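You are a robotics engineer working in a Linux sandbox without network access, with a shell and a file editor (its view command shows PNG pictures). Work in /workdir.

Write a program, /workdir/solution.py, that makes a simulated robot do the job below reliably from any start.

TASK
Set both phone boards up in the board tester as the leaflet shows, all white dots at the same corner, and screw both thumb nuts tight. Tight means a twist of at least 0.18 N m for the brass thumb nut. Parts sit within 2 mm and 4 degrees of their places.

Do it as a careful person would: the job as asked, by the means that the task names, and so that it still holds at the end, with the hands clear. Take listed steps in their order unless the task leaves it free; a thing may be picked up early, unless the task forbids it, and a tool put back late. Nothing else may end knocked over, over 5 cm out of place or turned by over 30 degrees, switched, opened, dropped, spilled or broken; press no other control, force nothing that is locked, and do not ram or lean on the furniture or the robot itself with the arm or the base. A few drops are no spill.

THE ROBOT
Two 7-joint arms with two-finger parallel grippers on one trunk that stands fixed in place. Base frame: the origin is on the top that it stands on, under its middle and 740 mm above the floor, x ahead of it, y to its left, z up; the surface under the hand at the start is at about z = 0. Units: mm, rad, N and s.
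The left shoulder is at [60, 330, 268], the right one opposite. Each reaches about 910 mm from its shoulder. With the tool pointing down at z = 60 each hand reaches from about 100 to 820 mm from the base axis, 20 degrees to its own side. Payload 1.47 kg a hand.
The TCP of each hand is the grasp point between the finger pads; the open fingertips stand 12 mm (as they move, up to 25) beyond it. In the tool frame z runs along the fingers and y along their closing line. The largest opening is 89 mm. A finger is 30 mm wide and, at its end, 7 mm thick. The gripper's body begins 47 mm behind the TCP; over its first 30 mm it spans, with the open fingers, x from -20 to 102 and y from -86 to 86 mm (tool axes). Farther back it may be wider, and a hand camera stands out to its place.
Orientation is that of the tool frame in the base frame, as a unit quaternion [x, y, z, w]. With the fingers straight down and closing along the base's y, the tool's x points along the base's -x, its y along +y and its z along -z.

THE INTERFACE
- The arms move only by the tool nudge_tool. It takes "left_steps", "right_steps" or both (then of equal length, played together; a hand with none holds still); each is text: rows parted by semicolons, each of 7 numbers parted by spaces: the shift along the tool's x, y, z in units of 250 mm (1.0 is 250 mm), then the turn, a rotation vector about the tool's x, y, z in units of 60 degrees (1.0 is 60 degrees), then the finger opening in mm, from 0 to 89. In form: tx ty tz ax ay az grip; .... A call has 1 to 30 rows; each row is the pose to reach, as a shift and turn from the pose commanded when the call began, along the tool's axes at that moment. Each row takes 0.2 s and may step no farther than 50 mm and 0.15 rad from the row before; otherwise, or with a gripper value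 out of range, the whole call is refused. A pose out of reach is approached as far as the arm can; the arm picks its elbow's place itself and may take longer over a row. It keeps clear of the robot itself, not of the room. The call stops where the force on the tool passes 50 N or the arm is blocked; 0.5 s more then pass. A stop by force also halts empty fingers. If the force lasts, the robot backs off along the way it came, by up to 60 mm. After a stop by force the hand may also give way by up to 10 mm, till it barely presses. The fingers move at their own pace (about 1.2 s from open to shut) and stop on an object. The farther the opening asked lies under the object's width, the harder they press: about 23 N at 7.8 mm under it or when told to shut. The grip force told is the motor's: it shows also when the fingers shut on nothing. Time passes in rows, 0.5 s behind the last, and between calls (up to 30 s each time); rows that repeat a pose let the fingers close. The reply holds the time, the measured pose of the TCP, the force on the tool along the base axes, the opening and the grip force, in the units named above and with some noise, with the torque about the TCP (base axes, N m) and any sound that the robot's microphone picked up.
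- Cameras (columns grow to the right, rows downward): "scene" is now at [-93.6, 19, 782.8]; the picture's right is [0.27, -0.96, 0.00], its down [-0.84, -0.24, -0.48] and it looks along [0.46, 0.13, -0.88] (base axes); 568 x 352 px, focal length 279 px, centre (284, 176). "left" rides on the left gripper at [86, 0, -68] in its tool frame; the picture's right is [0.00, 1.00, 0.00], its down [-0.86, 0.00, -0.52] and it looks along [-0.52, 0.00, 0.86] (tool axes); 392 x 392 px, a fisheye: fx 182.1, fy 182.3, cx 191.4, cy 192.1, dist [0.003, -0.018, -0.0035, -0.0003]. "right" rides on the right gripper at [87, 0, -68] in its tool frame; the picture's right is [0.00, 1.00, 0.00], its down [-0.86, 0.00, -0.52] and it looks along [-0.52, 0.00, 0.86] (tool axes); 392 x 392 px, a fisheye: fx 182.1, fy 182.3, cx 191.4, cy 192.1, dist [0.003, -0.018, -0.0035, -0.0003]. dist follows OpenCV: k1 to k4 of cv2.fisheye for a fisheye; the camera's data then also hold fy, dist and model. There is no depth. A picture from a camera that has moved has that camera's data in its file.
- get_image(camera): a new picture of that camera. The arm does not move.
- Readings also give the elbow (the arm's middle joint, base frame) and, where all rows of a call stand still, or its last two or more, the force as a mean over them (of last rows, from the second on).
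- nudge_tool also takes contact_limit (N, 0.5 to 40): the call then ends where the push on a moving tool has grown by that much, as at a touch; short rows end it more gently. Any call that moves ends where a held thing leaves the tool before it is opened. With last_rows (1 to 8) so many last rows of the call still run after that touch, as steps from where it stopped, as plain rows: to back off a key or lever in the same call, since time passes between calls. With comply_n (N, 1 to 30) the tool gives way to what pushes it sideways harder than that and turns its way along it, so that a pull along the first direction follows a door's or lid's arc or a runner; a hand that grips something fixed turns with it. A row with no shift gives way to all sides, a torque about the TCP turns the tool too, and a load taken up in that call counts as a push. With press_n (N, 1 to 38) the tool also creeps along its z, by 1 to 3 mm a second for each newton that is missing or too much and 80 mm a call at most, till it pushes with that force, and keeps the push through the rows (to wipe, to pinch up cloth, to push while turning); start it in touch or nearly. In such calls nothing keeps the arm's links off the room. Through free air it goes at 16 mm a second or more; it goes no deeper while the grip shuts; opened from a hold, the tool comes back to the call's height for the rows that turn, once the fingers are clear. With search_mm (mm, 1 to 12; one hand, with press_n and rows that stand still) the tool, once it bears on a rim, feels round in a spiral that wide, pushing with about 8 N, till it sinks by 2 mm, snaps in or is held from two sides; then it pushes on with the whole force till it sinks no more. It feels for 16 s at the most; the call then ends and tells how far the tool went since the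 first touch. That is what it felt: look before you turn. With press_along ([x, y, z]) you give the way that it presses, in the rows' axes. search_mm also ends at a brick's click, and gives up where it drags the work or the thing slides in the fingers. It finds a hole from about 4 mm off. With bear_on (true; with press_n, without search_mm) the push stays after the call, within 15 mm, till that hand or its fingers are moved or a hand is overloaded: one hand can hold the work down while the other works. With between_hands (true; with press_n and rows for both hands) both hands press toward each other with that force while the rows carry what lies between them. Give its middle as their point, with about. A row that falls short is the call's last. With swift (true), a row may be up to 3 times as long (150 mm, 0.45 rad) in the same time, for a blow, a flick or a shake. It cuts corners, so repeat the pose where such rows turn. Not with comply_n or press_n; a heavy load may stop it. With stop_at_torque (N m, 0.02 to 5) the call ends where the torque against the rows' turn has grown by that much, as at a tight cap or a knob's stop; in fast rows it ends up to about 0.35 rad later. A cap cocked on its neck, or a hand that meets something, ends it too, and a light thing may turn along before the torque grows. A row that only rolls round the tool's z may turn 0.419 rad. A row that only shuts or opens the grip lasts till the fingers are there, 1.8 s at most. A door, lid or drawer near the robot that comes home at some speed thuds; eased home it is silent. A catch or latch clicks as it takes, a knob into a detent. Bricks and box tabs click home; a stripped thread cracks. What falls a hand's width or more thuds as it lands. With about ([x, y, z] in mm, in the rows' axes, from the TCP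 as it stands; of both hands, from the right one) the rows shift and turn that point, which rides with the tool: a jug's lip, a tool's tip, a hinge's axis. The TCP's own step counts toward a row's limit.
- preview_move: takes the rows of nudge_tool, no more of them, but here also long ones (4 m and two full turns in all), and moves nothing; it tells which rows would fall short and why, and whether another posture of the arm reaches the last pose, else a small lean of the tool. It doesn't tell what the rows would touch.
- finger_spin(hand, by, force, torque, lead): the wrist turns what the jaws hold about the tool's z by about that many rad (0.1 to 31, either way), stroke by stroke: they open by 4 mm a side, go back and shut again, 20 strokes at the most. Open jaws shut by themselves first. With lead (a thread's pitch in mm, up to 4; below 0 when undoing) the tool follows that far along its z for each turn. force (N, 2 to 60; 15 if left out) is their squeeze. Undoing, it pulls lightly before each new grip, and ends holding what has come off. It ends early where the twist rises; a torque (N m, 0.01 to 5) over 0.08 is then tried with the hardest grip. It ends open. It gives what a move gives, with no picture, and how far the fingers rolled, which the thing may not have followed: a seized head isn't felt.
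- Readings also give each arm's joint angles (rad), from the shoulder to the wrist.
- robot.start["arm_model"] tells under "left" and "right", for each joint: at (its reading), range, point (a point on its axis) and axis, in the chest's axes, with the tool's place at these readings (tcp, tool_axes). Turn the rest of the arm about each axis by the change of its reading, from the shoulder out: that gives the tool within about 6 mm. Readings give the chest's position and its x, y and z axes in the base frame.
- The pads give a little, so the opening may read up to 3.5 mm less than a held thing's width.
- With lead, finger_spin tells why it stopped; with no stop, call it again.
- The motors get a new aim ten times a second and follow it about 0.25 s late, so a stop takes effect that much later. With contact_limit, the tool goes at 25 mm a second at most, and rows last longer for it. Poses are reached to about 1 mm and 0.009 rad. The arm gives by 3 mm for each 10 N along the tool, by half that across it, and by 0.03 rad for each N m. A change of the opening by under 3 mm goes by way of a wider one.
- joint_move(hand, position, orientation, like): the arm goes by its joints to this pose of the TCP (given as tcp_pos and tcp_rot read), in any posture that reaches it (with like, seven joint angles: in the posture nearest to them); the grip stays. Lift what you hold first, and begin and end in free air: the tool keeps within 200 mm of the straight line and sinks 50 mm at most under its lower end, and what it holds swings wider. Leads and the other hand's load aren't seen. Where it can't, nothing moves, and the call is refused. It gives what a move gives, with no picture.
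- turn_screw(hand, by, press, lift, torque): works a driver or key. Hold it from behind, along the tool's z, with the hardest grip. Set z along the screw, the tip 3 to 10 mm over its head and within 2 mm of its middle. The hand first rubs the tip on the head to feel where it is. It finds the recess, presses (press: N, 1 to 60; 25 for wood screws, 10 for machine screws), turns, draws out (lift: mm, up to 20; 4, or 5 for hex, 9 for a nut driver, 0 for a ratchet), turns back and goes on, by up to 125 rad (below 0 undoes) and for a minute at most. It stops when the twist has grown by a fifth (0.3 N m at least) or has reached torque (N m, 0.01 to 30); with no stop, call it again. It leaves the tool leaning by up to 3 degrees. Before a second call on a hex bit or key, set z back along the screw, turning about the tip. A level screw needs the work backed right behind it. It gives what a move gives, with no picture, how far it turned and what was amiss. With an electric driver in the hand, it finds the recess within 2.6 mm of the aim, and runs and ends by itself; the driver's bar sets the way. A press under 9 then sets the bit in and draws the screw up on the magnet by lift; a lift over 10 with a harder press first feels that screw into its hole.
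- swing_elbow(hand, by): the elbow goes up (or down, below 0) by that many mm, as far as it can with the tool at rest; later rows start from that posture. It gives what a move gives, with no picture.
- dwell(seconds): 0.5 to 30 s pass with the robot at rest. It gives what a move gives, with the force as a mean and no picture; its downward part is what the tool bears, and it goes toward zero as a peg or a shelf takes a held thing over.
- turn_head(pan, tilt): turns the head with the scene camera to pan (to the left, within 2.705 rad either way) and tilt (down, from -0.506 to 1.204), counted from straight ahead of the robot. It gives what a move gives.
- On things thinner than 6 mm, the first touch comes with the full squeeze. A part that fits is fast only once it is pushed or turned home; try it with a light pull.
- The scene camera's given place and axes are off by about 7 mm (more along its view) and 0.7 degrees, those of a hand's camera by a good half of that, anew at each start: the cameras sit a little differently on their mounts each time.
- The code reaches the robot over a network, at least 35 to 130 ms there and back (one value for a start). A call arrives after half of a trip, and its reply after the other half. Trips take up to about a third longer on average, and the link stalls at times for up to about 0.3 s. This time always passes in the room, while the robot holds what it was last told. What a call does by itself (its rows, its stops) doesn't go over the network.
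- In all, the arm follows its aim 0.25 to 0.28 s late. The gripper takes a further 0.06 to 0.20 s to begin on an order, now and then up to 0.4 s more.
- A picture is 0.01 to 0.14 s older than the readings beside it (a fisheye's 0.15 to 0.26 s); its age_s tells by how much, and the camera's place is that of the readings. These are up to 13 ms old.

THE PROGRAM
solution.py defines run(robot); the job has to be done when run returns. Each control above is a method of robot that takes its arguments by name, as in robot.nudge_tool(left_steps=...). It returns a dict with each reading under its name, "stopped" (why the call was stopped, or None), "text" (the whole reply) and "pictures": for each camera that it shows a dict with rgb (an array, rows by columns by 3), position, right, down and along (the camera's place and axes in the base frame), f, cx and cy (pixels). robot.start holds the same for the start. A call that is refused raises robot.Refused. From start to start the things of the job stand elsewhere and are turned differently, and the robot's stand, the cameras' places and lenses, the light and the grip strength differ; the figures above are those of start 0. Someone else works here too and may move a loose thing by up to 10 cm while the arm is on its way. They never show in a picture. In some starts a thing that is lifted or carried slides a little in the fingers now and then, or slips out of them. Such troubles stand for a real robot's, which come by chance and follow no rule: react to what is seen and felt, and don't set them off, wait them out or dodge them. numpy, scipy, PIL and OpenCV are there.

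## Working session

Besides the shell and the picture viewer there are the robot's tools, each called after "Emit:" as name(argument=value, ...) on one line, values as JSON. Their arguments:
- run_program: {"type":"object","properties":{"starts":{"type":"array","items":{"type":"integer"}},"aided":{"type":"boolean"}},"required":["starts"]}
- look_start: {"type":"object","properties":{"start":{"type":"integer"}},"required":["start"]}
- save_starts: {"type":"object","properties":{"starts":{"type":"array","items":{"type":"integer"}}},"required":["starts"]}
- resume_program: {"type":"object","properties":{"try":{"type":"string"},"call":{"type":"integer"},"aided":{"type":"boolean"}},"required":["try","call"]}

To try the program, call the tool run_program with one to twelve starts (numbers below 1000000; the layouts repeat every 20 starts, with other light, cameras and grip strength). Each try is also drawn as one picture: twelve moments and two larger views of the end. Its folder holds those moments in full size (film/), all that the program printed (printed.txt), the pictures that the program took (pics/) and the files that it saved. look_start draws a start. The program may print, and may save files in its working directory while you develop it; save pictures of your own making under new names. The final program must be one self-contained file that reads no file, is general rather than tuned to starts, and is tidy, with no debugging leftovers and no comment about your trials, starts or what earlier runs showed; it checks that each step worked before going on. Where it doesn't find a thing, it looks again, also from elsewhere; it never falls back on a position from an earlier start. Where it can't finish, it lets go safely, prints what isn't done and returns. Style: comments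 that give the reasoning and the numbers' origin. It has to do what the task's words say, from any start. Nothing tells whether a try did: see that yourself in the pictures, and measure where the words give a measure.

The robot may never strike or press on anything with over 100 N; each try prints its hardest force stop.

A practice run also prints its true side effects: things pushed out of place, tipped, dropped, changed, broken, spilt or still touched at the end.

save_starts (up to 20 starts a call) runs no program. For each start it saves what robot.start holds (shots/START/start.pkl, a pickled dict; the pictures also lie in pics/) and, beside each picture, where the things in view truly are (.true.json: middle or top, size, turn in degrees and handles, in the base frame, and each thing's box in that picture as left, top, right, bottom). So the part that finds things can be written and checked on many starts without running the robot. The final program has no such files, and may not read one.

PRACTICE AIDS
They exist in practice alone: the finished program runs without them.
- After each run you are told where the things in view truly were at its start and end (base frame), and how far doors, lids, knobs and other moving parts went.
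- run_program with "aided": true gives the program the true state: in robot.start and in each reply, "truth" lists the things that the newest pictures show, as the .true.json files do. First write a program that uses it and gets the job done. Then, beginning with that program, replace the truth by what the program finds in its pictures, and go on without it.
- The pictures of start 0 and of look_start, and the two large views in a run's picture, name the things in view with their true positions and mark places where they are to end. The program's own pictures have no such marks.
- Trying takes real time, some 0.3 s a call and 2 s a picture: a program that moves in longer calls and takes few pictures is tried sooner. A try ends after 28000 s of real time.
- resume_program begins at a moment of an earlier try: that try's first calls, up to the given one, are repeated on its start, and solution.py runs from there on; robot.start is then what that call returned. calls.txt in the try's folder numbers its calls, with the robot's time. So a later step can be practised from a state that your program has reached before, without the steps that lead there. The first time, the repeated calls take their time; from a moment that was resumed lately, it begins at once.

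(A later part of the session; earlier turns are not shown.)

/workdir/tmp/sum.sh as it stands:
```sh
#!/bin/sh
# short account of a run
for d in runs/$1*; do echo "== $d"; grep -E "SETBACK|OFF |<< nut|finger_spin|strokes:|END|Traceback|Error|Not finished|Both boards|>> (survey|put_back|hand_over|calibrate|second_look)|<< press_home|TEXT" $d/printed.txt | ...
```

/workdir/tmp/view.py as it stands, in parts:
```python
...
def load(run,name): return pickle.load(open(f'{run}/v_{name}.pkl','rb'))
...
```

```bash
cd /workdir; tmp/sum.sh 018_start0 220; head -c 1500 runs/018_start0/calls.txt; grep -n -i "stopped\|force on" runs/018_start0/calls.txt | head -20
```

```text
== runs/018_start0
   0.0 >> calibrate
  41.2 >> second_look  locating plate  
  56.9 >> hand_over locating plate
  90.6 >> put_back
 104.8 >> calibrate
 134.6 >> second_look  locating plate  
 152.7 >> hand_over locating plate
 174.4 SETBACK the left arm cannot get there
 174.4 >> put_back
 205.6 >> second_look  locating plate  
 243.3 OFF locating plate [0.25 -0.40 -0.40] yaw 0.09 tilt 0.0 q 0.89 dot 0.75 T [257.0, 23.0] yaw 85.0 tilt 0 z [20.0, 29.0]
 252.9 >> second_look  signal board  
 268.2 SETBACK the signal board has to be set down and taken anew
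 268.2 >> put_back
 287.8 >> second_look  signal board  
 330.9 OFF signal board [-0.30 -0.15 0.00] yaw -0.09 tilt 0.0 q 0.99  T [257.0, 22.0] yaw 84.0 tilt 0 z [26.0, 29.0]
 342.4 << press_home True
 357.5 >> second_look  pin plate  
 407.8 #420 TEXT ['the left tool went since the first touch: [-2.2, -0.2, 0.1]']
 417.1 OFF pin plate [0.20 -0.14 0.01] yaw 0.02 tilt 0.0 q 0.84 dot 0.74 T [255.0, 23.0] yaw 86.0 tilt 0 z [29.0, 38.0]
 429.0 >> second_look  logic board  
 444.7 >> hand_over logic board
 466.7 SETBACK the left arm cannot get there
 466.7 >> put_back
 471.4 #491 TEXT ['stops so far: 1, the hardest at 64 N', 'stopped in row 13 (left hand): the force on the tool passed its limit at 64 N (the readings are from after the stop) (hand on the other arm); the commanded pose 
 471.4 SETBACK the right arm stopped: stopped in row 13 (left hand): the force on the tool passed its limit at 64 N (the readings are from after the stop) (hand on the other arm); the commanded pose is now the measured o
 471.4 >> put_back
 473.1 #495 TEXT ['stops so far: 2, the hardest at 64 N', 'stopped in row 5 (left hand): the force on the tool passed its limit at 58 N (the readings are from after the stop) (hand on the other arm); the commanded pose i
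 473.1 SETBACK the right arm stopped: stopped in row 5 (left hand): the force on the tool passed its limit at 58 N (the readings are from after the stop) (hand on the other arm); the commanded pose is now the measured on
 473.1 >> put_back
 475.0 #498 TEXT ['stops so far: 3, the hardest at 64 N', 'stopped in row 5 (left hand): the force on the tool passed its limit at 57 N (the readings are from after the stop) (hand on the other arm); the commanded pose i
 475.0 SETBACK the right arm stopped: stopped in row 5 (left hand): the force on the tool passed its limit at 57 N (the readings are from after the stop) (hand on the other arm); the commanded pose is now the measured on
 475.0 >> put_back
 476.6 #501 TEXT ['stops so far: 3, the hardest at 64 N']
 476.6 SETBACK the right arm stopped: it fell short
 476.6 >> put_back
 478.0 #504 TEXT ['stops so far: 3, the hardest at 64 N']
 479.1 #505 TEXT ['stops so far: 4, the hardest at 64 N', 'stopped in row 2 (left hand): the force on the tool passed its limit at 53 N (the readings are from after the stop) (hand on the other arm); the commanded pose i
 480.6 #506 TEXT ['stops so far: 4, the hardest at 64 N', "stopped in row 5 (right hand): the force on the tool changed by as much as was asked (hand on the other arm); the commanded pose now lies on the row's line, as f
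 481.6 #507 TEXT ['stops so far: 4, the hardest at 64 N']
 482.7 #508 TEXT ['stops so far: 4, the hardest at 64 N']
 484.2 #509 TEXT ['stops so far: 4, the hardest at 64 N']
 489.0 #511 TEXT ['stops so far: 4, the hardest at 64 N']
 490.4 #512 TEXT ['stops so far: 4, the hardest at 64 N']
 494.7 #518 TEXT ['stops so far: 4, the hardest at 64 N']
 494.7 SETBACK the left arm stopped: it fell short
 494.7 >> survey -0.8
 505.3 #521 TEXT ['stops so far: 4, the hardest at 64 N']
 506.1 #522 TEXT ['stops so far: 4, the hardest at 64 N']
 508.7 #526 TEXT ['stops so far: 4, the hardest at 64 N']
 509.5 #527 TEXT ['stops so far: 4, the hardest at 64 N']
 513.1 #531 TEXT ['stops so far: 4, the hardest at 64 N']
 513.8 #532 TEXT ['stops so far: 4, the hardest at 64 N']
 516.6 #536 TEXT ['stops so far: 4, the hardest at 64 N']
 517.4 #537 TEXT ['stops so far: 4, the hardest at 64 N']
 537.9 #544 TEXT ['stops so far: 4, the hardest at 64 N']
 538.7 #545 TEXT ['stops so far: 4, the hardest at 64 N']
 538.7 >> second_look  logic board  
 542.2 #550 TEXT ['stops so far: 4, the hardest at 64 N']
 545.5 #551 TEXT ['stops so far: 4, the hardest at 64 N']
 546.5 #552 TEXT ['stops so far: 4, the hardest at 64 N']
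 547.5 #553 TEXT ['stops so far: 4, the hardest at 64 N']
 548.4 #554 TEXT ['stops so far: 4, the hardest at 64 N']
 551.0 #555 TEXT ['stops so far: 4, the hardest at 64 N', "stopped in row 10 (left hand): the force on the tool changed by as much as was asked; the commanded pose now lies on the row's line, as far along as the tool got
 552.7 #556 TEXT ['stops so far: 4, the hardest at 64 N']
 553.5 #557 TEXT ['stops so far: 4, the hardest at 64 N']
 555.3 #559 TEXT ['stops so far: 4, the hardest at 64 N']
 555.3 >> hand_over logic board
 557.2 #560 TEXT ['stops so far: 4, the hardest at 64 N']
 561.1 #562 TEXT ['stops so far: 4, the hardest at 64 N']
 562.6 #563 TEXT ['stops so far: 4, the hardest at 64 N']
 566.5 #565 TEXT ['stops so far: 4, the hardest at 64 N']
 567.8 #566 TEXT ['stops so far: 4, the hardest at 64 N']
 571.2 #567 TEXT ['stops so far: 4, the hardest at 64 N']
 573.1 #568 TEXT ['stops so far: 4, the hardest at 64 N']
 574.3 #569 TEXT ['stops so far: 4, the hardest at 64 N']
 576.0 #570 TEXT ['stops so far: 4, the hardest at 64 N']
 577.6 #571 TEXT ['stops so far: 4, the hardest at 64 N']
 577.6 SETBACK the left arm cannot get there
 577.6 >> put_back
 583.8 #576 TEXT ['stops so far: 4, the hardest at 64 N']
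 586.4 #577 TEXT ['stops so far: 4, the hardest at 64 N']
 587.3 #578 TEXT ['stops so far: 4, the hardest at 64 N']
 590.0 #579 TEXT ['stops so far: 4, the hardest at 64 N', "stopped in row 10 (right hand): the force on the tool changed by as much as was asked; the commanded pose now lies on the row's line, as far along as the tool go
 591.1 #580 TEXT ['stops so far: 4, the hardest at 64 N']
 592.7 #581 TEXT ['stops so far: 4, the hardest at 64 N']
 594.5 #582 TEXT ['stops so far: 4, the hardest at 64 N']
 598.9 #584 TEXT ['stops so far: 4, the hardest at 64 N']
 603.1 #592 TEXT ['stops so far: 4, the hardest at 64 N']
 603.9 #593 TEXT ['stops so far: 4, the hardest at 64 N']
 605.7 >> second_look  logic board  
 607.6 #600 TEXT ['stops so far: 4, the hardest at 64 N']
 611.1 #601 TEXT ['stops so far: 4, the hardest at 64 N']
 612.0 #602 TEXT ['stops so far: 4, the hardest at 64 N']
 613.0 #603 TEXT ['stops so far: 4, the hardest at 64 N']
 614.0 #604 TEXT ['stops so far: 4, the hardest at 64 N']
 616.8 #605 TEXT ['stops so far: 4, the hardest at 64 N']
 618.6 #606 TEXT ['stops so far: 4, the hardest at 64 N']
 619.4 #607 TEXT ['stops so far: 4, the hardest at 64 N']
 621.2 #609 TEXT ['stops so far: 4, the hardest at 64 N']
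 625.8 #611 TEXT ['stops so far: 4, the hardest at 64 N']
 628.0 #612 TEXT ['stops so far: 4, the hardest at 64 N']
 628.7 #613 TEXT ['stops so far: 4, the hardest at 64 N']
 629.7 #615 TEXT ['stops so far: 4, the hardest at 64 N']
 631.3 #616 TEXT ['stops so far: 4, the hardest at 64 N']
 632.2 #617 TEXT ['stops so far: 4, the hardest at 64 N']
 633.4 #618 TEXT ['stops so far: 4, the hardest at 64 N']
 634.4 #619 TEXT ['stops so far: 4, the hardest at 64 N']
 636.3 #620 TEXT ['stops so far: 4, the hardest at 64 N', "stopped in row 6 (left hand): the force on the tool changed by as much as was asked; the commanded pose now lies on the row's line, as far along as the tool got"
 637.1 #621 TEXT ['stops so far: 4, the hardest at 64 N']
 637.9 #622 TEXT ['stops so far: 4, the hardest at 64 N']
 638.7 #623 TEXT ['stops so far: 4, the hardest at 64 N']
 639.4 #624 TEXT ['stops so far: 4, the hardest at 64 N']
 640.2 #625 TEXT ['stops so far: 4, the hardest at 64 N']
 641.0 #626 TEXT ['stops so far: 4, the hardest at 64 N']
 642.1 #627 TEXT ['stops so far: 4, the hardest at 64 N']
 643.3 #628 TEXT ['stops so far: 4, the hardest at 64 N']
 644.9 #629 TEXT ['stops so far: 4, the hardest at 64 N']
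 649.6 #633 TEXT ['stops so far: 4, the hardest at 64 N']
 652.0 #634 TEXT ['stops so far: 4, the hardest at 64 N']
 652.8 #635 TEXT ['stops so far: 4, the hardest at 64 N']
 652.8 OFF logic board [0.14 0.10 0.00] yaw -0.35 tilt 0.0 q 0.93  T [255.0, 23.0] yaw 85.0 tilt 0 z [35.0, 38.0]
 655.0 #637 TEXT ['stops so far: 4, the hardest at 64 N']
 655.9 #638 TEXT ['stops so far: 4, the hardest at 64 N']
 657.5 #639 TEXT ['stops so far: 4, the hardest at 64 N']
 658.4 #640 TEXT ['stops so far: 4, the hardest at 64 N']
 660.5 #641 TEXT ['stops so far: 4, the hardest at 64 N', "stopped in row 8 (left hand): the force on the tool changed by as much as was asked; the commanded pose now lies on the row's line, as far along as the tool got"
 661.7 #642 TEXT ['stops so far: 4, the hardest at 64 N']
 663.7 #643 TEXT ['stops so far: 4, the hardest at 64 N']
 663.7 << press_home True
Both boards (stack only)
 664.4 #644 TEXT ['stops so far: 4, the hardest at 64 N']
 665.2 #645 TEXT ['stops so far: 4, the hardest at 64 N']
 667.0 #646 TEXT ['stops so far: 4, the hardest at 64 N']
 667.0 END real 849 s, calls 646, looks 40
1 2.0 s preview_move
2 5.8 s nudge_tool
3 5.8 s preview_move
4 5.9 s preview_move
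5 10.5 s nudge_tool
6 14.0 s nudge_tool
7 14.8 s nudge_tool
8 14.9 s get_image
9 15.2 s preview_move
10 15.2 s preview_move
11 17.0 s nudge_tool
12 17.9 s nudge_tool
13 17.9 s get_image
14 18.0 s preview_move
15 18.1 s preview_move
16 22.1 s nudge_tool
17 22.9 s nudge_tool
18 22.9 s get_image
19 23.0 s preview_move
20 23.0 s preview_move
21 27.2 s nudge_tool
22 28.0 s nudge_tool
23 28.0 s get_image
24 28.8 s preview_move
25 28.8 s preview_move
26 28.9 s preview_move
27 29.0 s preview_move
28 29.0 s preview_move
29 32.2 s nudge_tool
30 33.0 s nudge_tool
31 33.1 s get_image
32 33.4 s preview_move
33 33.5 s preview_move
34 33.5 s preview_move
35 33.6 s preview_move
36 33.7 s preview_move
37 38.2 s nudge_tool
38 40.4 s nudge_tool
39 41.2 s nudge_tool
40 41.2 s get_image
41 41.7 s preview_move
42 41.8 s preview_move
43 41.8 s preview_move
44 41.9 s preview_move
45 43.3 s nudge_tool
46 45.9 s nudge_tool
47 46.8 s nudge_tool
48 47.8 s nudge_tool
49 48.8 s nudge_tool
50 51.7 s nudge_tool
51 52.7 s nudge_tool
52 54.4 s nudge_tool
53 55.1 s nudge_tool
54 55.2 s get_image
55 56.9 s nudge_tool
56 58.6 s nudge_tool
57 58.7 s preview_move
58 64.1 s nudge_tool
59 66.7 s nudge_tool
60 67.9 s nudge_tool
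61 68.0 s preview_move
62 71.7 s nudge_tool
63 73.3 s nudge_tool
64 76.7 s nudge_tool
65 78.6 s nudge_tool
66 79.7 s nudge_tool
67 81.5 s nudge_tool
68 82.7 s nudge_tool
69 82.7 s preview_move
70 86.8 s nudge_too
```

```bash
cd /workdir; tmp/sum.sh 018_start3 220
```

```text
== runs/018_start3
   0.0 >> calibrate
  34.6 >> second_look  locating plate  
  66.6 #57 TEXT ['the left tool went since the first touch: [-1.6, 1.2, -30.4]', 'stopped in row 2 (left hand): it sank and bears again, or is held from two sides; the commanded pose is now the measured one']
  74.2 OFF locating plate [0.03 0.06 0.04] yaw 0.13 tilt 0.0 q 0.91 dot 0.75 T [268.0, 105.0] yaw -160.0 tilt 0 z [20.0, 29.0]
  84.1 >> second_look  signal board  
 102.9 >> hand_over signal board
 135.6 >> put_back
 150.1 >> calibrate
 183.4 >> second_look  signal board  
 203.8 >> hand_over signal board
 239.5 SETBACK the signal board lay upside down
 239.5 >> put_back
 263.5 >> second_look  signal board  
 304.2 OFF signal board [-0.16 -0.22 0.00] yaw 0.04 tilt 0.0 q 0.98  T [268.0, 105.0] yaw -160.0 tilt 0 z [26.0, 29.0]
 316.3 << press_home True
 321.4 >> second_look  pin plate  
 339.5 >> hand_over pin plate
 370.6 >> put_back
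 396.4 >> second_look  pin plate  
 416.8 >> hand_over pin plate
 449.0 SETBACK the pin plate lay upside down
 449.0 >> put_back
 480.1 >> second_look  pin plate  
 528.9 #395 TEXT ['the left tool went since the first touch: [-2.8, 0.4, -0.1]']
 537.0 OFF pin plate [0.36 -0.38 5.43] yaw -0.24 tilt 0.0 q 0.75 dot 0.74 T [264.0, 105.0] yaw -158.0 tilt 0 z [29.0, 38.0]
 537.0 SETBACK the pin plate is not in its place
 541.6 >> second_look  pin plate  
 548.2 OFF pin plate [0.56 -0.52 6.25] yaw -0.25 tilt 0.0 q 0.74 dot 0.73 T [264.0, 105.0] yaw -158.0 tilt 0 z [29.0, 38.0]
 551.1 >> second_look  pin plate  
 569.0 SETBACK the pin plate has to be set down and taken anew
 569.0 >> put_back
 585.5 >> second_look  pin plate  
 591.2 >> second_look  signal board  
 597.0 OFF signal board [0.65 0.25 0.00] yaw -0.21 tilt 0.0 q 1.00  T [264.0, 104.0] yaw -158.0 tilt 0 z [26.0, 29.0]
 609.2 << press_home True
 613.3 >> second_look  pin plate  
 659.6 #537 TEXT ['the left tool went since the first touch: [-1.0, 0.9, 0.1]']
 667.5 OFF pin plate [0.22 -0.64 5.04] yaw -0.29 tilt 0.0 q 0.80 dot 0.74 T [264.0, 106.0] yaw -158.0 tilt 0 z [29.0, 38.0]
 667.5 SETBACK the pin plate is not in its place
 672.1 >> second_look  pin plate  
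 678.7 OFF pin plate [0.76 -0.61 5.51] yaw -0.26 tilt 0.0 q 0.77 dot 0.74 T [264.0, 106.0] yaw -158.0 tilt 0 z [29.0, 38.0]
 681.8 >> second_look  pin plate  
 700.4 SETBACK the pin plate has to be set down and taken anew
 700.4 >> put_back
 716.4 >> second_look  pin plate  
 721.9 >> second_look  signal board  
 727.6 OFF signal board [0.66 0.23 0.00] yaw -0.21 tilt 0.0 q 0.98  T [264.0, 105.0] yaw -158.0 tilt 0 z [26.0, 29.0]
 739.5 << press_home True
 743.6 >> second_look  pin plate  
 780.1 #679 TEXT ['the left tool went since the first touch: [-1.0, 0.0, -0.1]', 'stopped in row 2 (left hand): it sank and bears again, or is held from two sides; the commanded pose is now the measured one']
 788.1 OFF pin plate [0.33 -0.07 0.95] yaw -0.27 tilt 0.0 q 0.91 dot 0.78 T [264.0, 106.0] yaw -158.0 tilt 0 z [29.0, 38.0]
Both boards (stack only)
 792.2 END real 929 s, calls 692, looks 57
```

```bash
cd /workdir; awk '$1>=152 && $1<=176' runs/018_start0/printed.txt | cut -c1-330; echo ......; awk '$1>=444 && $1<=472' runs/018_start0/printed.txt | cut -c1-330
```

```text
 152.7 >> hand_over locating plate
 159.8   grip 62.0 gap 62.2 force 0.0 F [0.1, 0.7, 0.2] z 279.9
 168.4 #134   feel from [  0.16 -20.63   0.66] free miss [-0.24 -0.23 -0.34] rot [-0.   -0.46 -0.  ] z 227.7 F [-0.8, -0.5, 1.3] gap 62.2
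 168.4   settle in 0 calls miss [-0.24 -0.23 -0.34]
 170.1   grip 44.0 gap 52.0 force 21.9 F [-0.6, 0.4, 0.1] z 227.6
 171.3   grip 62.0 gap 62.2 force 0.1 F [0.6, -1.1, 0.3] z 189.9
 174.4   grip 89.0 gap 88.7 force 0.1 F [-0.7, -0.6, 0.1] z 189.9
 174.4 >> park 
 174.4    preview: left hand would fall short: row 4, 5 (row 4: joint 1, 5 at its end (1 is at the shoulder); short by 45.0 mm and 0.175 rad; another posture of the arm reaches the last pose)
 174.4    preview: left hand would fall short: row 4, 5 (row 4: joint 1, 5 at its end (1 is at the shoulder); short by 45.0 mm and 0.175 rad; another posture of the arm reaches the last pose)
 174.4 SETBACK the left arm cannot get there
 174.4 >> recover
 174.4 >> put_back
......
 444.7 >> hand_over logic board
 452.1   grip 36.0 gap 35.5 force 0.1 F [-0.8, -0.2, -0.7] z 279.8
 460.7 #463   feel from [ -0.92 -19.96   1.03] free miss [ 0.58  0.04 -0.77] rot [-0.   -0.   -0.23] z 227.8 F [0.0, 0.2, 0.0] gap 35.5
 460.7   settle in 0 calls miss [ 0.58  0.04 -0.77]
 462.4   grip 18.0 gap 26.2 force 22.7 F [-0.5, 0.2, 0.7] z 227.7
 463.4   grip 36.0 gap 36.2 force 0.1 F [-0.3, -0.5, 0.4] z 190.3
 466.7   grip 89.0 gap 88.6 force 0.1 F [-0.3, 0.0, 0.7] z 190.5
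 466.7 >> park 
 466.7    preview: left hand would fall short: row 4, 5 (row 4: joint 1, 5 at its end (1 is at the shoulder); short by 45.0 mm and 0.192 rad; another posture of the arm reaches the last pose)
 466.7 SETBACK the left arm cannot get there
 466.7 >> recover
 466.7 >> put_back
 466.7    preview: right hand would fall short: row 5 (row 5: the arm would meet the other arm; short by 12.0 mm and 0.0 rad; no clear posture reaches the last pose from here; it does with the tool turned by [-0.052, 0.262, 0.0] rad about the base a
 466.7    preview: right hand would fall short: row 4, 5, 6, 7, 8, 9, 13 (row 4: the arm would meet the robot's body; short by 17.0 mm and 0.436 rad; no clear posture reaches the last pose from here; it does with the tool turned by [-0.052, 0.262, 0
 466.7    preview: right hand would fall short: row 5 (row 5: the arm would meet the other arm; short by 12.0 mm and 0.0 rad; no clear posture reaches the last pose from here; it does with the tool turned by [-0.052, 0.262, 0.0] rad about the base a
 466.7    preview: right hand would fall short: row 4, 5, 6, 7, 8, 9, 13 (row 4: the arm would meet the robot's body; short by 17.0 mm and 0.436 rad; no clear posture reaches the last pose from here; it does with the tool turned by [-0.052, 0.262, 0
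 466.7    preview: right hand would fall short: row 5 (row 5: the arm would meet the other arm; short by 12.0 mm and 0.0 rad; no clear posture reaches the last pose from here; it does with the tool turned by [-0.052, 0.262, 0.0] rad about the base a
 466.7    preview: right hand would fall short: row 4, 5, 6, 7, 8, 9, 13 (row 4: the arm would meet the robot's body; short by 17.0 mm and 0.436 rad; no clear posture reaches the last pose from here; it does with the tool turned by [-0.052, 0.262, 0
 466.7    preview: right hand would fall short: row 5 (row 5: the arm would meet the other arm; short by 12.0 mm and 0.0 rad; no clear posture reaches the last pose from here; it does with the tool turned by [-0.052, 0.262, 0.0] rad about the base a
 466.7    preview: right hand would fall short: row 4, 5, 6, 7, 8, 9, 13 (row 4: the arm would meet the robot's body; short by 17.0 mm and 0.436 rad; no clear posture reaches the last pose from here; it does with the tool turned by [-0.052, 0.262, 0
 466.7    preview: right hand would fall short: row 5 (row 5: the arm would meet the other arm; short by 9.0 mm and 0.0 rad; no clear posture reaches the last pose from here; it does with the tool turned by [0.052, 0.262, 0.0] rad about the base axe
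 466.7    preview: right hand would fall short: row 5 (row 5: the arm would meet the other arm; short by 9.0 mm and 0.0 rad; no clear posture reaches the last pose from here; it does with the tool turned by [0.052, 0.262, 0.0] rad about the base axe
 466.7    preview: right hand would fall short: row 5 (row 5: the arm would meet the other arm; short by 9.0 mm and 0.0 rad; no clear posture reaches the last pose from here; it does with the tool turned by [0.052, 0.262, 0.0] rad about the base axe
 466.7    preview: right hand would fall short: row 5 (row 5: the arm would meet the other arm; short by 9.0 mm and 0.0 rad; no clear posture reaches the last pose from here; it does with the tool turned by [0.052, 0.262, 0.0] rad about the base axe
 466.7    preview: right hand would fall short: row 5 (row 5: the arm would meet the other arm; short by 12.0 mm and 0.0 rad; no clear posture reaches the last pose from here; it does with the tool turned by [-0.14, 0.227, 0.0] rad about the base ax
 466.7    preview: right hand would fall short: row 4, 5, 6, 7, 8, 9, 12 (row 4: the arm would meet the robot's body; short by 21.0 mm and 0.524 rad; no clear posture reaches the last pose from here; it does with the tool turned by [-0.14, 0.227, 0.
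 466.7    preview: right hand would fall short: row 5 (row 5: the arm would meet the other arm; short by 12.0 mm and 0.0 rad; no clear posture reaches the last pose from here; it does with the tool turned by [-0.14, 0.227, 0.0] rad about the base ax
 466.7    preview: right hand would fall short: row 4, 5, 6, 7, 8, 9, 12 (row 4: the arm would meet the robot's body; short by 21.0 mm and 0.524 rad; no clear posture reaches the last pose from here; it does with the tool turned by [-0.14, 0.227, 0.
 466.7    preview: right hand would fall short: row 5 (row 5: the arm would meet the other arm; short by 12.0 mm and 0.0 rad; no clear posture reaches the last pose from here; it does with the tool turned by [-0.14, 0.227, 0.0] rad about the base ax
 466.7    preview: right hand would fall short: row 4, 5, 6, 7, 8, 9, 12 (row 4: the arm would meet the robot's body; short by 21.0 mm and 0.524 rad; no clear posture reaches the last pose from here; it does with the tool turned by [-0.14, 0.227, 0.
 466.7    preview: right hand would fall short: row 5 (row 5: the arm would meet the other arm; short by 12.0 mm and 0.0 rad; no clear posture reaches the last pose from here; it does with the tool turned by [-0.14, 0.227, 0.0] rad about the base ax
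 466.7    preview: right hand would fall short: row 4, 5, 6, 7, 8, 9, 12 (row 4: the arm would meet the robot's body; short by 21.0 mm and 0.524 rad; no clear posture reaches the last pose from here; it does with the tool turned by [-0.14, 0.227, 0.
 471.4 #491 TEXT ['stops so far: 1, the hardest at 64 N', 'stopped in row 13 (left hand): the force on the tool passed its limit at 64 N (the readings are from after the stop) (hand on the other arm); the commanded pose is now the measured one']
 471.4 SETBACK the right arm stopped: stopped in row 13 (left hand): the force on the tool passed its limit at 64 N (the readings are from after the stop) (hand on the other arm); the commanded pose is now the measured one
 471.4 >> recover
 471.4 >> put_back
 471.4    preview: right hand would fall short: row 3 (row 3: the arm would meet the other arm; short by 6.0 mm and 0.0 rad; no clear posture reaches the last pose from here; it does with the tool turned by [0.052, 0.262, 0.0] rad about the base axe
```

```bash
cd /workdir; awk '$1>=476 && $1<=570' runs/018_start3/printed.txt | cut -c1-230
```

```text
 480.1 #368 look 26 left [438.8 313.9 99.4] yaw -105.4 lean [-0.3 -0.3] j7 -59 elbow z 453
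 480.1    spot pin plate ['0.82 [432.55 279.38]', '0.12 [544.55 393.38]', '0.11 [370.55 163.38]']
 480.1    measure pin plate [431.55 279.56 17.28] yaw 75.09 tilt 0.0 q 0.96 n 110 TRUE [431.0, 281.0] yaw 75.0 tilt 0 z [17.0, 26.0] 
 480.1    fit_edges pin plate [431.57 279.58 17.00] yaw 75.09 tilt 0.0 q 0.96 n 110 TRUE [431.0, 281.0] yaw 75.0 tilt 0 z [17.0, 26.0] 
 480.1 >> second_look  pin plate  
 480.1    fit_edges pin plate [431.57 279.58 17.00] yaw 75.09 tilt 0.0 q 0.96 n 110 TRUE [431.0, 281.0] yaw 75.0 tilt 0 z [17.0, 26.0] 
 480.1 >> take pin plate  
 482.5   grip 54.0 gap 53.2 force 0.1 F [-0.2, -0.5, -0.4] z 99.7
 488.4 #377   approach in 4 calls miss [ 0.13  0.12 -0.92] rot [0.02 0.16 0.04]
 491.3 #378   feel from [ 0.13  0.12 15.6 ] free miss [0.23 0.22 0.7 ] rot [-0.07  0.09  0.04] z 34.0 F [0.8, 0.4, -0.6] gap 53.2
 492.1   settle in 1 calls miss [ 0.33  0.22 -0.62]
 493.9   grip 36.0 gap 43.9 force 27.5 F [0.4, -0.5, 0.2] z 34.6
 494.7 #382 look 27 left [432.0 278.0 34.3] yaw -104.9 lean [0.1 0.5] j7 -50 elbow z 443
 494.7    best_fit pin plate [433.49 279.52 17.68] yaw 75.30 tilt 0.4 q 0.97
 494.7    note held says [432.21 278.41 16.70] yaw 75.12 tilt 0.2 bias [-1.39 -0.95 -0.99] TRUE [432.0, 280.0] yaw 75.0 tilt 0 z [17.0, 26.0]
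 502.9 #388 look 28 left [237.5 89.8 100.0] yaw 20.8 lean [-0.3  0.5] j7 94 elbow z 548
 502.9    measure_held pin plate [235.35 89.81 83.38] yaw -158.92 tilt 0.2 q 0.99 n 73 TRUE [235.0, 90.0] yaw -159.0 tilt 0 z [82.0, 92.0] 
 502.9 SLIDE pin plate [0.09 0.10 -0.02] yaw 0.13 tilt 0.1 q 0.99
 502.9    follow held says [236.99 89.41 82.41] yaw -159.11 tilt 0.4 bias [-1.39 -0.94 -0.99] TRUE [235.0, 90.0] yaw -159.0 tilt 0 z [82.0, 92.0]
 502.9    fit_edges tester base [268.34 104.06 -0.03] yaw -159.36 tilt 0.0 q 0.94 n 81 TRUE [267.0, 104.0] yaw -160.0 tilt 0 z [0.0, 58.0] 
 508.5 #393   approach in 4 calls miss [-0.54 -0.14  0.21] rot [-0.1  -0.07  0.22]
 510.1 #394   feel from [ 0.    0.   34.21] TOUCH miss [ 0.2   0.5  30.01] rot [-0.02  0.11 -0.11] z 73.6 F [-1.2, 0.6, -0.5] gap 43.6
 528.9 #395 TEXT ['the left tool went since the first touch: [-2.8, 0.4, -0.1]']
 530.0 #396   feel from [0.   0.   6.21] TOUCH miss [-0.1   0.    6.31] rot [ 0.02 -0.11 -0.13] z 49.9 F [0.5, 0.5, 1.2] gap 43.9
 531.5   grip 54.0 gap 53.5 force 0.0 F [0.9, 0.3, -0.3] z 49.8
 534.4   grip 89.0 gap 88.8 force 0.0 F [0.3, 0.2, 0.4] z 100.1
 534.4 >> sits pin plate
 537.0 #405 look 29 left [235.1 90.3 99.3] yaw 20.7 lean [-0.3  0. ] j7 96 elbow z 543
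 537.0    fit_edges tester base [265.09 104.50 0.12] yaw -157.49 tilt 0.0 q 0.95 n 118 TRUE [264.0, 105.0] yaw -158.0 tilt 0 z [0.0, 58.0] 
 537.0 OFF pin plate [0.36 -0.38 5.43] yaw -0.24 tilt 0.0 q 0.75 dot 0.74 TRUE [264.0, 105.0] yaw -158.0 tilt 0 z [29.0, 38.0]
 537.0    fit_edges pin plate [264.62 104.71 34.55] yaw -157.72 tilt 0.0 q 0.75 n 86 TRUE [264.0, 105.0] yaw -158.0 tilt 0 z [29.0, 38.0] 
 537.0 << sits False
 537.0 SETBACK the pin plate is not in its place
 537.0 >> recover
 538.1   grip 100.8 gap 88.8 force 0.1 F [-0.3, -1.1, 0.6] z 99.2
 539.0   grip 89.0 gap 88.8 force 0.1 F [-0.2, 0.0, -0.3] z 99.2
 541.6 #415 look 30 left [233.2 91.1 100.2] yaw 22.2 lean [-0.2 -0.7] j7 97 elbow z 542
 541.6    spot pin plate ['0.66 [266.89 104.84]', '0.13 [174.89 -11.16]', '0.10 [380.89 134.84]', '0.10 [148.89 130.84]']
 541.6    measure pin plate [264.38 105.09 34.59] yaw -157.82 tilt 0.0 q 0.76 n 87 TRUE [264.0, 105.0] yaw -158.0 tilt 0 z [29.0, 38.0] 
 541.6 >> second_look  pin plate  
 544.7 #422 look 31 left [266.9 104.6 100.1] yaw 22.2 lean [-0.2 -0.2] j7 92 elbow z 544
 544.7    measure pin plate [264.36 105.05 34.87] yaw -157.81 tilt 0.0 q 0.71 n 155 TRUE [264.0, 105.0] yaw -158.0 tilt 0 z [29.0, 38.0] 
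 544.7 >> sits pin plate
 548.2 #428 look 32 left [232.8 90.1 100.8] yaw 22.2 lean [-0.2 -0.2] j7 98 elbow z 542
 548.2    fit_edges tester base [265.21 104.63 -0.20] yaw -157.49 tilt 0.0 q 0.91 n 113 TRUE [264.0, 105.0] yaw -158.0 tilt 0 z [0.0, 58.0] 
 548.2 OFF pin plate [0.56 -0.52 6.25] yaw -0.25 tilt 0.0 q 0.74 dot 0.73 TRUE [264.0, 105.0] yaw -158.0 tilt 0 z [29.0, 38.0]
 548.2    fit_edges pin plate [264.49 104.90 35.04] yaw -157.75 tilt 0.0 q 0.74 n 84 TRUE [264.0, 105.0] yaw -158.0 tilt 0 z [29.0, 38.0] 
 548.2 << sits False
 551.1 #436 look 33 left [232.7 90.0 99.8] yaw 22.7 lean [-0.3  0.3] j7 99 elbow z 543
 551.1    spot pin plate ['0.67 [268.38 105.09]', '0.13 [176.38 -10.91]', '0.11 [380.38 143.09]', '0.10 [172.38 165.09]']
 551.1    measure pin plate [266.30 105.62 34.92] yaw -157.75 tilt 0.0 q 0.71 n 81 TRUE [264.0, 105.0] yaw -158.0 tilt 0 z [29.0, 38.0] 
 551.1 >> second_look  pin plate  
 554.1 #443 look 34 left [268.1 105.4 100.6] yaw 22.2 lean [-0.2 -0.2] j7 92 elbow z 542
 554.1    measure pin plate [264.44 104.96 34.82] yaw -157.71 tilt 0.0 q 0.71 n 154 TRUE [264.0, 105.0] yaw -158.0 tilt 0 z [29.0, 38.0] 
 554.1 >> take pin plate  
 556.2   grip 54.0 gap 53.7 force 0.1 F [0.9, 0.4, 0.5] z 100.5
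 560.8 #448   approach in 4 calls miss [-1.24  0.24 -0.03] rot [ 0.09  0.13 -0.15]
 563.8 #449   feel from [-1.24  0.24 16.49] free miss [ 0.06 -0.36  0.19] rot [ 0.09  0.13 -0.15] z 51.3 F [-0.1, -0.1, 0.1] gap 53.7
 564.7   settle in 1 calls miss [-0.24  0.24 -0.23]
 566.4   grip 36.0 gap 43.9 force 27.3 F [2.2, 1.2, 0.0] z 52.2
 567.3 #453 look 35 left [266.7 104.7 52.5] yaw 22.2 lean [-0.1 -0.2] j7 89 elbow z 559
 567.3    best_fit pin plate [266.55 104.93 33.27] yaw -158.49 tilt 2.2 q 0.74
 567.3    note held says [265.80 104.32 35.07] yaw -157.82 tilt 0.1 bias [ 0.93 -0.29  1.8 ] TRUE [264.0, 105.0] yaw -158.0 tilt 0 z [29.0, 39.0]
 569.0 SETBACK the pin plate has to be set down and taken anew
 569.0 >> recover
 569.0 >> put_back
```

```bash
cd /workdir; cat tmp/lib.py; cat tmp/sv.py; cat tmp/ed.py
```

```text
import pickle, json, sys, time, glob
exec(open('/workdir/src/a_head.py').read()+open('/workdir/src/b_vision.py').read())
np.set_printoptions(precision=2,suppress=True,linewidth=170)
L=json.load(open('/workdir/tmp/layouts.json'))
MOUNT=np.eye(4); MOUNT[:3,:3]=np.array([[0,1,0],[-0.8567,0,-0.5157],[-0.5157,0,0.8567]]).T; MOUNT[:3,3]=[86,0,-68]
def mont(ims, cols):
    ims=list(ims); rows=[]
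    while len(ims)%cols: ims.append(np.zeros_like(ims[0]))
    for i in range(0,len(ims),cols): rows.append(np.hstack(ims[i:i+cols]))
    return np.vstack(rows)
def desc(T): return '[%.2f %.2f %.2f] yaw %.2f tilt %.1f'%(*T[:3,3],np.degrees(yaw_of(T)),np.degrees(tilt_of(T)))
def loadv(run,n):
    d=pickle.load(open(glob.glob(f'/workdir/runs/{run}*/v_{n:03d}.pkl')[0],'rb'))
    v=View(d['pic'],d['mount'],d['correction'],d['gap']); v.truth=d.get('truth'); return v
def crop(v,c=None,half=100,size=640):
    c=np.array([191,170.]) if c is None else v.project(np.array(c,float))
    s=size/2/half; M=np.array([[s,0,size/2-c[0]*s],[0,s,size/2-c[1]*s]])
    return cv2.warpAffine(v.lens['rgb'][...,::-1].copy(),M,(size,size),flags=cv2.INTER_CUBIC)
from lib import *
# sv.py run half n1 n2 ...
run=sys.argv[1]; half=int(sys.argv[2]); ns=[int(a) for a in sys.argv[3:]]
size=640 if len(ns)<=6 else 480
cv2.imwrite('/workdir/tmp/a.png',mont([crop(loadv(run,n),None,half,size) for n in ns],min(len(ns),3 if len(ns)<=6 else 4)))
def edit(path, pairs):
    s=open(path).read()
    for a,b in pairs:
        assert s.count(a)==1,(path,s.count(a),a)
        s=s.replace(a,b)
    open(path,'w').write(s)
def between(path,a,b):
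    s=open(path).read(); i=s.index(a); return s[i:s.index(b,i)]
```

```bash
cd /workdir; ls runs/018_start3/v_05*; python3 tmp/sv.py 018_start3 110 29 31 57 && echo ok; grep -E " look (5[0-9]) " runs/018_start3/printed.txt
```

```text
runs/018_start3/v_050.pkl
runs/018_start3/v_051.pkl
runs/018_start3/v_052.pkl
runs/018_start3/v_053.pkl
runs/018_start3/v_054.pkl
runs/018_start3/v_055.pkl
runs/018_start3/v_056.pkl
runs/018_start3/v_057.pkl
ok
 716.4 #613 look 50 left [421.5 244.7 100.8] yaw 75.0 lean [ 0.  -0.1] j7 106 elbow z 555
 721.9 #625 look 51 left [215.6 81.3 100.1] yaw 22.2 lean [-0.1  0.1] j7 101 elbow z 544
 724.8 #632 look 52 left [264.8 105.0 99.6] yaw 22.1 lean [-0.6 -0.3] j7 93 elbow z 540
 727.6 #638 look 53 left [233.2 91.3 101.1] yaw 22.6 lean [ 0.2 -0.3] j7 99 elbow z 539
 743.6 #653 look 54 left [421.8 244.9 99.9] yaw 75.1 lean [-0.3 -0. ] j7 107 elbow z 556
 758.7 #667 look 55 left [431.9 278.6 34.5] yaw 75.1 lean [ 0.2 -0.3] j7 102 elbow z 547
 764.6 #672 look 56 left [232.3 88.2 100.3] yaw 23.1 lean [-0.1 -0.5] j7 98 elbow z 544
 788.1 #689 look 57 left [232.0 91.1 100.1] yaw 22.5 lean [-0.2 -0.2] j7 98 elbow z 542
```

View /workdir/tmp/a.png

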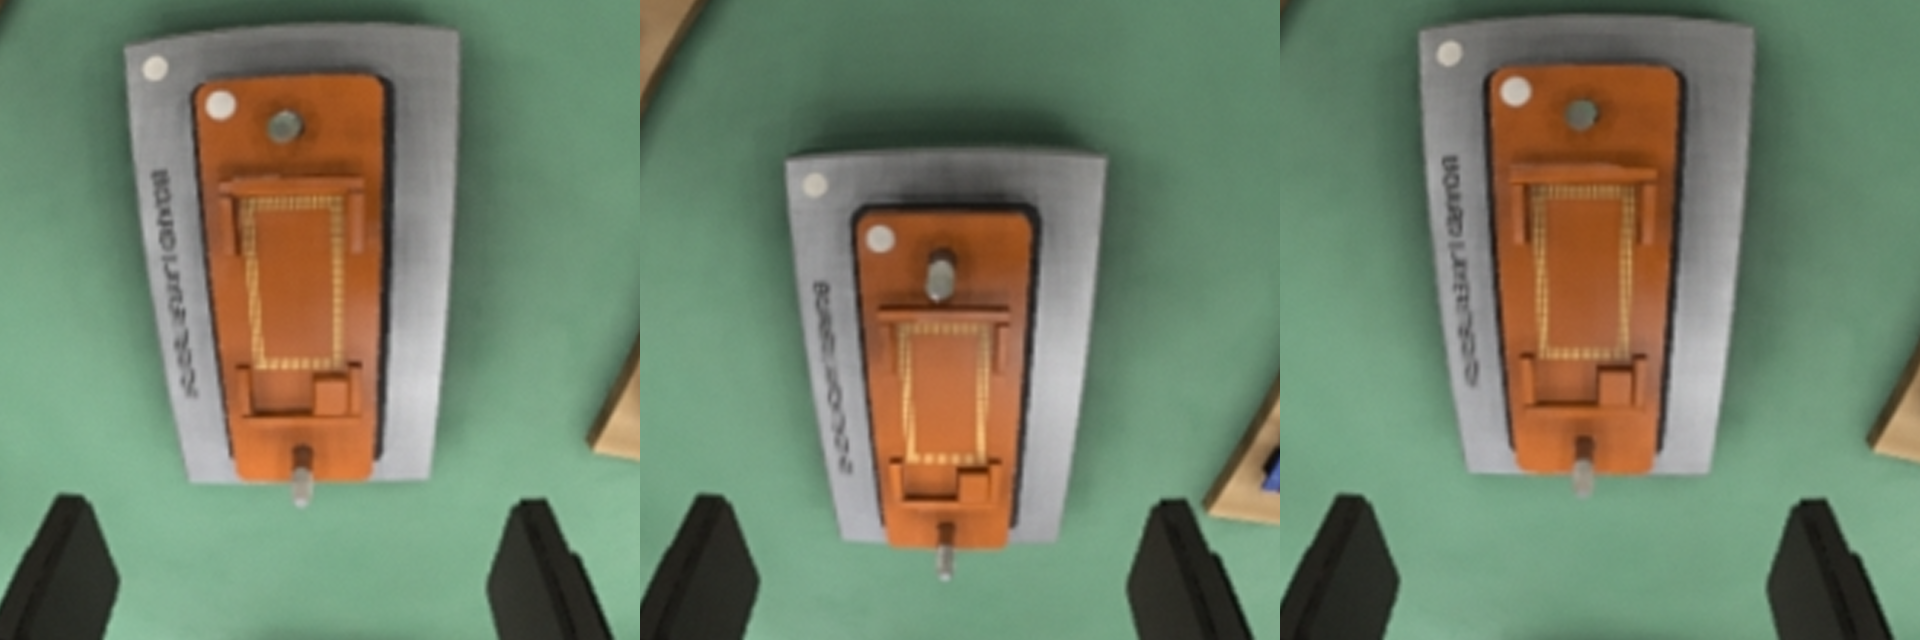

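```bash
cd /workdir; for r in 018_start0 018_start3; do echo $r; grep -E "hand_over|ELBOW|>> park|cannot get" -B0 runs/$r/printed.txt | cut -c1-200; grep -B6 ">> hand_over" runs/$r/printed.txt | grep " look " | cut -c1-150; done; python3 - <<'E'
import pickle
d=pickle.load(open('/workdir/shots/0/start.pkl','rb'))
for j in d['arm_model']['left']['joints'] if 'joints' in d['arm_model']['left'] else [d['arm_model']['left']]: print(j)
E
```

```text
018_start0
   0.0 >> park 
--
  56.9 >> hand_over locating plate
--
  82.7 >> park 
--
 124.7 >> park 
--
 152.7 >> hand_over locating plate
--
 174.4 >> park 
--
 174.4 SETBACK the left arm cannot get there
Trying again: the left arm cannot get there
--
 176.5 #141 ELBOW [155.2, -588.9, 376.0] [329.8, -30.0, 227.6] [1.735, -1.218, -1.452, 2.808, 1.243, 0.346, -2.618] None
--
 192.0 >> park 
--
 205.6 #230 ELBOW [240.9, 92.6, 299.8] [340.0, -237.9, 99.8] [-2.11, -1.326, 2.464, 0.463, -1.962, -1.354, 1.702] None
--
 252.9 #288 ELBOW [262.5, 142.2, 379.7] [488.0, -47.6, 99.9] [-2.288, -1.038, 2.524, 0.99, -2.316, -1.257, 1.543] None
--
 269.1 #310 ELBOW [269.0, 135.7, 354.5] [490.2, -75.9, 99.3] [-2.276, -1.129, 2.482, 0.813, -2.274, -1.295, 1.709] None
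--
 283.5 #320 ELBOW [173.2, 104.3, 430.4] [303.5, -157.6, 100.5] [-1.972, -0.824, 2.787, 1.271, -2.555, -1.047, 1.696] None
--
 287.8 #331 ELBOW [153.6, 88.5, 417.0] [327.0, -113.1, 100.2] [-1.84, -0.883, 2.604, 1.211, -2.707, -1.161, 1.806] None
--
 344.8 #376 ELBOW [95.3, 182.0, 524.5] [258.7, 21.1, 100.7] [-1.585, -0.391, 2.438, 2.033, -2.794, -0.833, 2.128] None
--
 414.8 #425 ELBOW [89.7, 180.5, 525.0] [256.5, 24.2, 100.7] [-1.529, -0.393, 2.375, 2.051, -2.772, -0.831, 2.101] None
--
 429.0 #440 ELBOW [224.4, 159.1, 448.3] [417.2, -11.7, 99.8] [-2.299, -0.737, 2.998, 1.363, -3.026, -1.051, 2.115] None
--
 444.7 >> hand_over logic board
--
 466.7 >> park 
--
 466.7 SETBACK the left arm cannot get there
Trying again: the left arm cannot get there
--
 484.2 >> park 
--
 555.3 >> hand_over logic board
--
 577.6 >> park 
--
 577.6 SETBACK the left arm cannot get there
Trying again: the left arm cannot get there
--
 579.8 #573 ELBOW [139.8, -610.1, 323.3] [330.5, -42.7, 229.1] [1.669, -1.391, -1.499, 2.875, 0.838, 0.229, -2.307] None
--
 594.5 >> park 
--
 605.7 #595 ELBOW [215.7, 137.4, 433.4] [429.5, -14.7, 100.0] [-2.162, -0.808, 2.717, 1.3, -2.8, -1.103, 1.902] None
  55.1 #54 look 7 left [366.7 270.0 34.4] yaw 77.4 lean [ 0.  -0.3] j7 85 elbow z 568
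 150.7 #125 look 13 left [423.2 117.2 23.1] yaw -79.6 lean [-0.2  0.1] j7 89 elbow z 444
 442.9 #454 look 30 left [422.0 -51.0 36.7] yaw -100.7 lean [-0.  -0.1] j7 104 elbow z 383
 553.5 #558 look 36 left [435.2 156.7 25.5] yaw -115.4 lean [-0.1 -0.1] j7 58 elbow z 466
018_start3
   0.0 >> park 
--
 102.9 >> hand_over signal board
--
 127.4 >> park 
--
 169.4 >> park 
--
 203.8 >> hand_over signal board
--
 231.4 >> park 
--
 252.9 >> park 
--
 339.5 >> hand_over pin plate
--
 362.2 >> park 
--
 384.7 >> park 
--
 416.8 >> hand_over pin plate
--
 440.6 >> park 
--
 467.8 >> park 
 101.0 #91 look 10 left [357.7 -39.5 36.4] yaw -81.7 lean [-0.   0.1] j7 -39 elbow z 527
 201.9 #167 look 17 left [367.6 -215.6 25.1] yaw -119.7 lean [ 0. -0.] j7 -52 elbow z 440
 337.6 #277 look 23 left [434.5 297.7 35.5] yaw -105.4 lean [ 0.  -0.1] j7 -68 elbow z 526
 414.8 #329 look 25 left [438.8 87.4 23.9] yaw -100.1 lean [ 0.  -0.1] j7 -37 elbow z 504
{'at': [1.05243, -0.36285, -0.38153, 2.15042, -0.13648, 1.33204, -2.41571], 'range': [[-3.05433, 3.05433], [-2.02458, 2.05949], [-3.05433, 3.05433], [-0.05236, 3.15905], [-3.05433, 3.05433], [-1.65806, 3.10669], [-3.05433, 3.05433]], 'point': [[60.0, 330.0, 0.0], [60.0, 330.0, 0.0], [8.5, 420.3, 274.0], [48.0, 390.4, 291.3], [317.5, 165.3, 284.9], [317.5, 165.3, 284.9], [374.3, 114.9, 187.9]], 'axis': [[0.0, 0.0, -1.0], [0.8686, 0.4955, 0.0], [0.1758, -0.3083, -0.9349], [0.6336, 0.7623, -0.1322], [-0.7266, 0.645, 0.2365], [0.6639, 0.7478, 0.0001], [0.0, -0.0001, 1.0]], 'slides': [False, False, False, False, False, False, False], 'tcp': [374.3, 114.9, 38.1], 'tool_axes': [[-1.0, 0.0002, 0.0], [0.0002, 1.0, 0.0001], [0.0, 0.0001, -1.0]]}
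```

```bash
cd /workdir; for r in runs/01[2-7]*; do echo "$r: $(grep -c ELBOW $r/printed.txt) elbow; min z $(grep -o 'elbow z [0-9]*' $r/printed.txt | awk '{print $3}' | sort -n | head -1)"; grep ELBOW $r/printed.txt | cut -c1-150 | head -4; grep -o "left_joint angles: [^|]*| left_elbow[^|]*" $r/printed.txt | tail -1; done; grep -n "joint_move" -r runs/*/printed.txt | head -5 | cut -c1-300
```

```text
runs/012_start0: 0 elbow; min z 478
runs/012_start1: 0 elbow; min z 531
runs/013_start0: 0 elbow; min z 406
left_joint angles: [1.379, -0.195, -0.496, 2.733, -0.162, 0.592, -1.421] | left_elbow: [81.0, 346.3, 565.0] 
runs/013_start1: 0 elbow; min z 388
left_joint angles: [0.489, 0.066, 0.408, 2.468, -0.059, 0.625, -0.073] | left_elbow: [109.6, 277.6, 559.7] 
runs/014_start17: 0 elbow; min z 464
runs/014_start5: 0 elbow; min z 473
runs/015_start2: 0 elbow; min z 272
left_joint angles: [1.028, -0.33, 0.323, 2.85, 0.182, 0.618, 1.857] | left_elbow: [18.9, 361.3, 559.7] 
runs/015_start7: 0 elbow; min z 403
runs/016_start17: 11 elbow; min z 225
 306.3 #317 ELBOW [-185.8, 477.8, 349.6] [222.6, 352.9, 99.5] [0.419, -1.415, -0.787, 3.159, -0.791, 1.405, 1.96] None
 314.0 #334 ELBOW [-179.7, 482.6, 346.0] [222.7, 352.0, 100.1] [0.431, -1.417, -0.798, 3.154, -0.792, 1.412, 1.92] None
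 332.2 #349 ELBOW [-194.1, 447.4, 359.8] [225.4, 389.4, 97.7] [0.293, -1.365, -0.864, 3.124, -0.864, 1.377, 1.758] None
 392.1 #421 ELBOW [-175.0, 468.6, 389.4] [240.9, 386.9, 100.0] [0.375, -1.258, -0.874, 3.079, -0.859, 1.3, -1.349] None
runs/016_start7: 0 elbow; min z 452
left_joint angles: [0.447, 0.278, 0.161, 2.155, -0.059, 0.723, 1.244] | left_elbow: [172.3, 263.2, 534.7] 
runs/017_start15: 4 elbow; min z 303
 128.9 #121 ELBOW [4.7, 540.3, 471.9] [348.3, 315.2, 99.9] [1.07, -0.775, -1.758, 2.655, 0.234, 0.949, -2.429] None
 156.6 #155 ELBOW [196.3, -179.2, 485.8] [354.7, 174.2, 101.1] [0.771, 0.578, 0.26, 1.637, 0.037, 1.009, -1.957] None
 272.1 #259 ELBOW [28.5, 621.0, 303.4] [286.6, 254.9, 101.1] [1.306, -1.541, -1.042, 3.157, -1.433, 1.527, -0.452] None
 281.8 #269 ELBOW [-7.2, 500.1, 504.8] [246.3, 213.4, 98.9] [1.018, -0.789, -0.693, 2.981, -0.415, 0.944, 0.731] None
runs/017_start16: 4 elbow; min z 249
  25.5 #19 ELBOW [29.8, 617.3, 334.2] [222.2, 198.6, 99.6] [1.314, -1.452, -0.955, 3.163, -1.073, 1.306, 0.705] None
  36.9 #33 ELBOW [-111.8, 547.4, 380.4] [297.0, 430.3, 100.3] [0.728, -1.255, -1.18, 2.84, -1.11, 1.381, -1.096] None
 188.7 #156 ELBOW [-71.4, 501.5, 473.4] [206.7, 207.4, 100.3] [0.857, -0.979, -0.232, 3.136, -0.23, 0.983, 0.36] None
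 368.1 #340 ELBOW [200.9, -189.9, 491.6] [260.9, 194.1, 99.9] [0.614, 0.576, 0.627, 1.763, -0.188, 0.96, -1.756] None
runs/017_start17: 4 elbow; min z 305
 288.7 #295 ELBOW [-101.5, 576.0, 311.0] [238.3, 320.9, 99.8] [0.841, -1.525, -0.991, 3.093, -0.993, 1.55, -0.833] None
 311.9 #318 ELBOW [-140.9, 524.5, 376.4] [234.9, 320.4, 100.5] [0.635, -1.323, -0.792, 3.131, -0.792, 1.33, 2.133] None
 315.9 #327 ELBOW [-132.0, 478.2, 441.8] [233.2, 284.7, 99.5] [0.562, -1.114, -0.447, 3.157, -0.454, 1.1, 2.079] None
 351.2 #358 ELBOW [143.2, 437.8, 532.6] [323.8, 112.4, 100.6] [1.852, -0.518, -1.199, 2.634, -0.67, 0.833, 2.269] None
runs/017_start3: 0 elbow; min z 502
```

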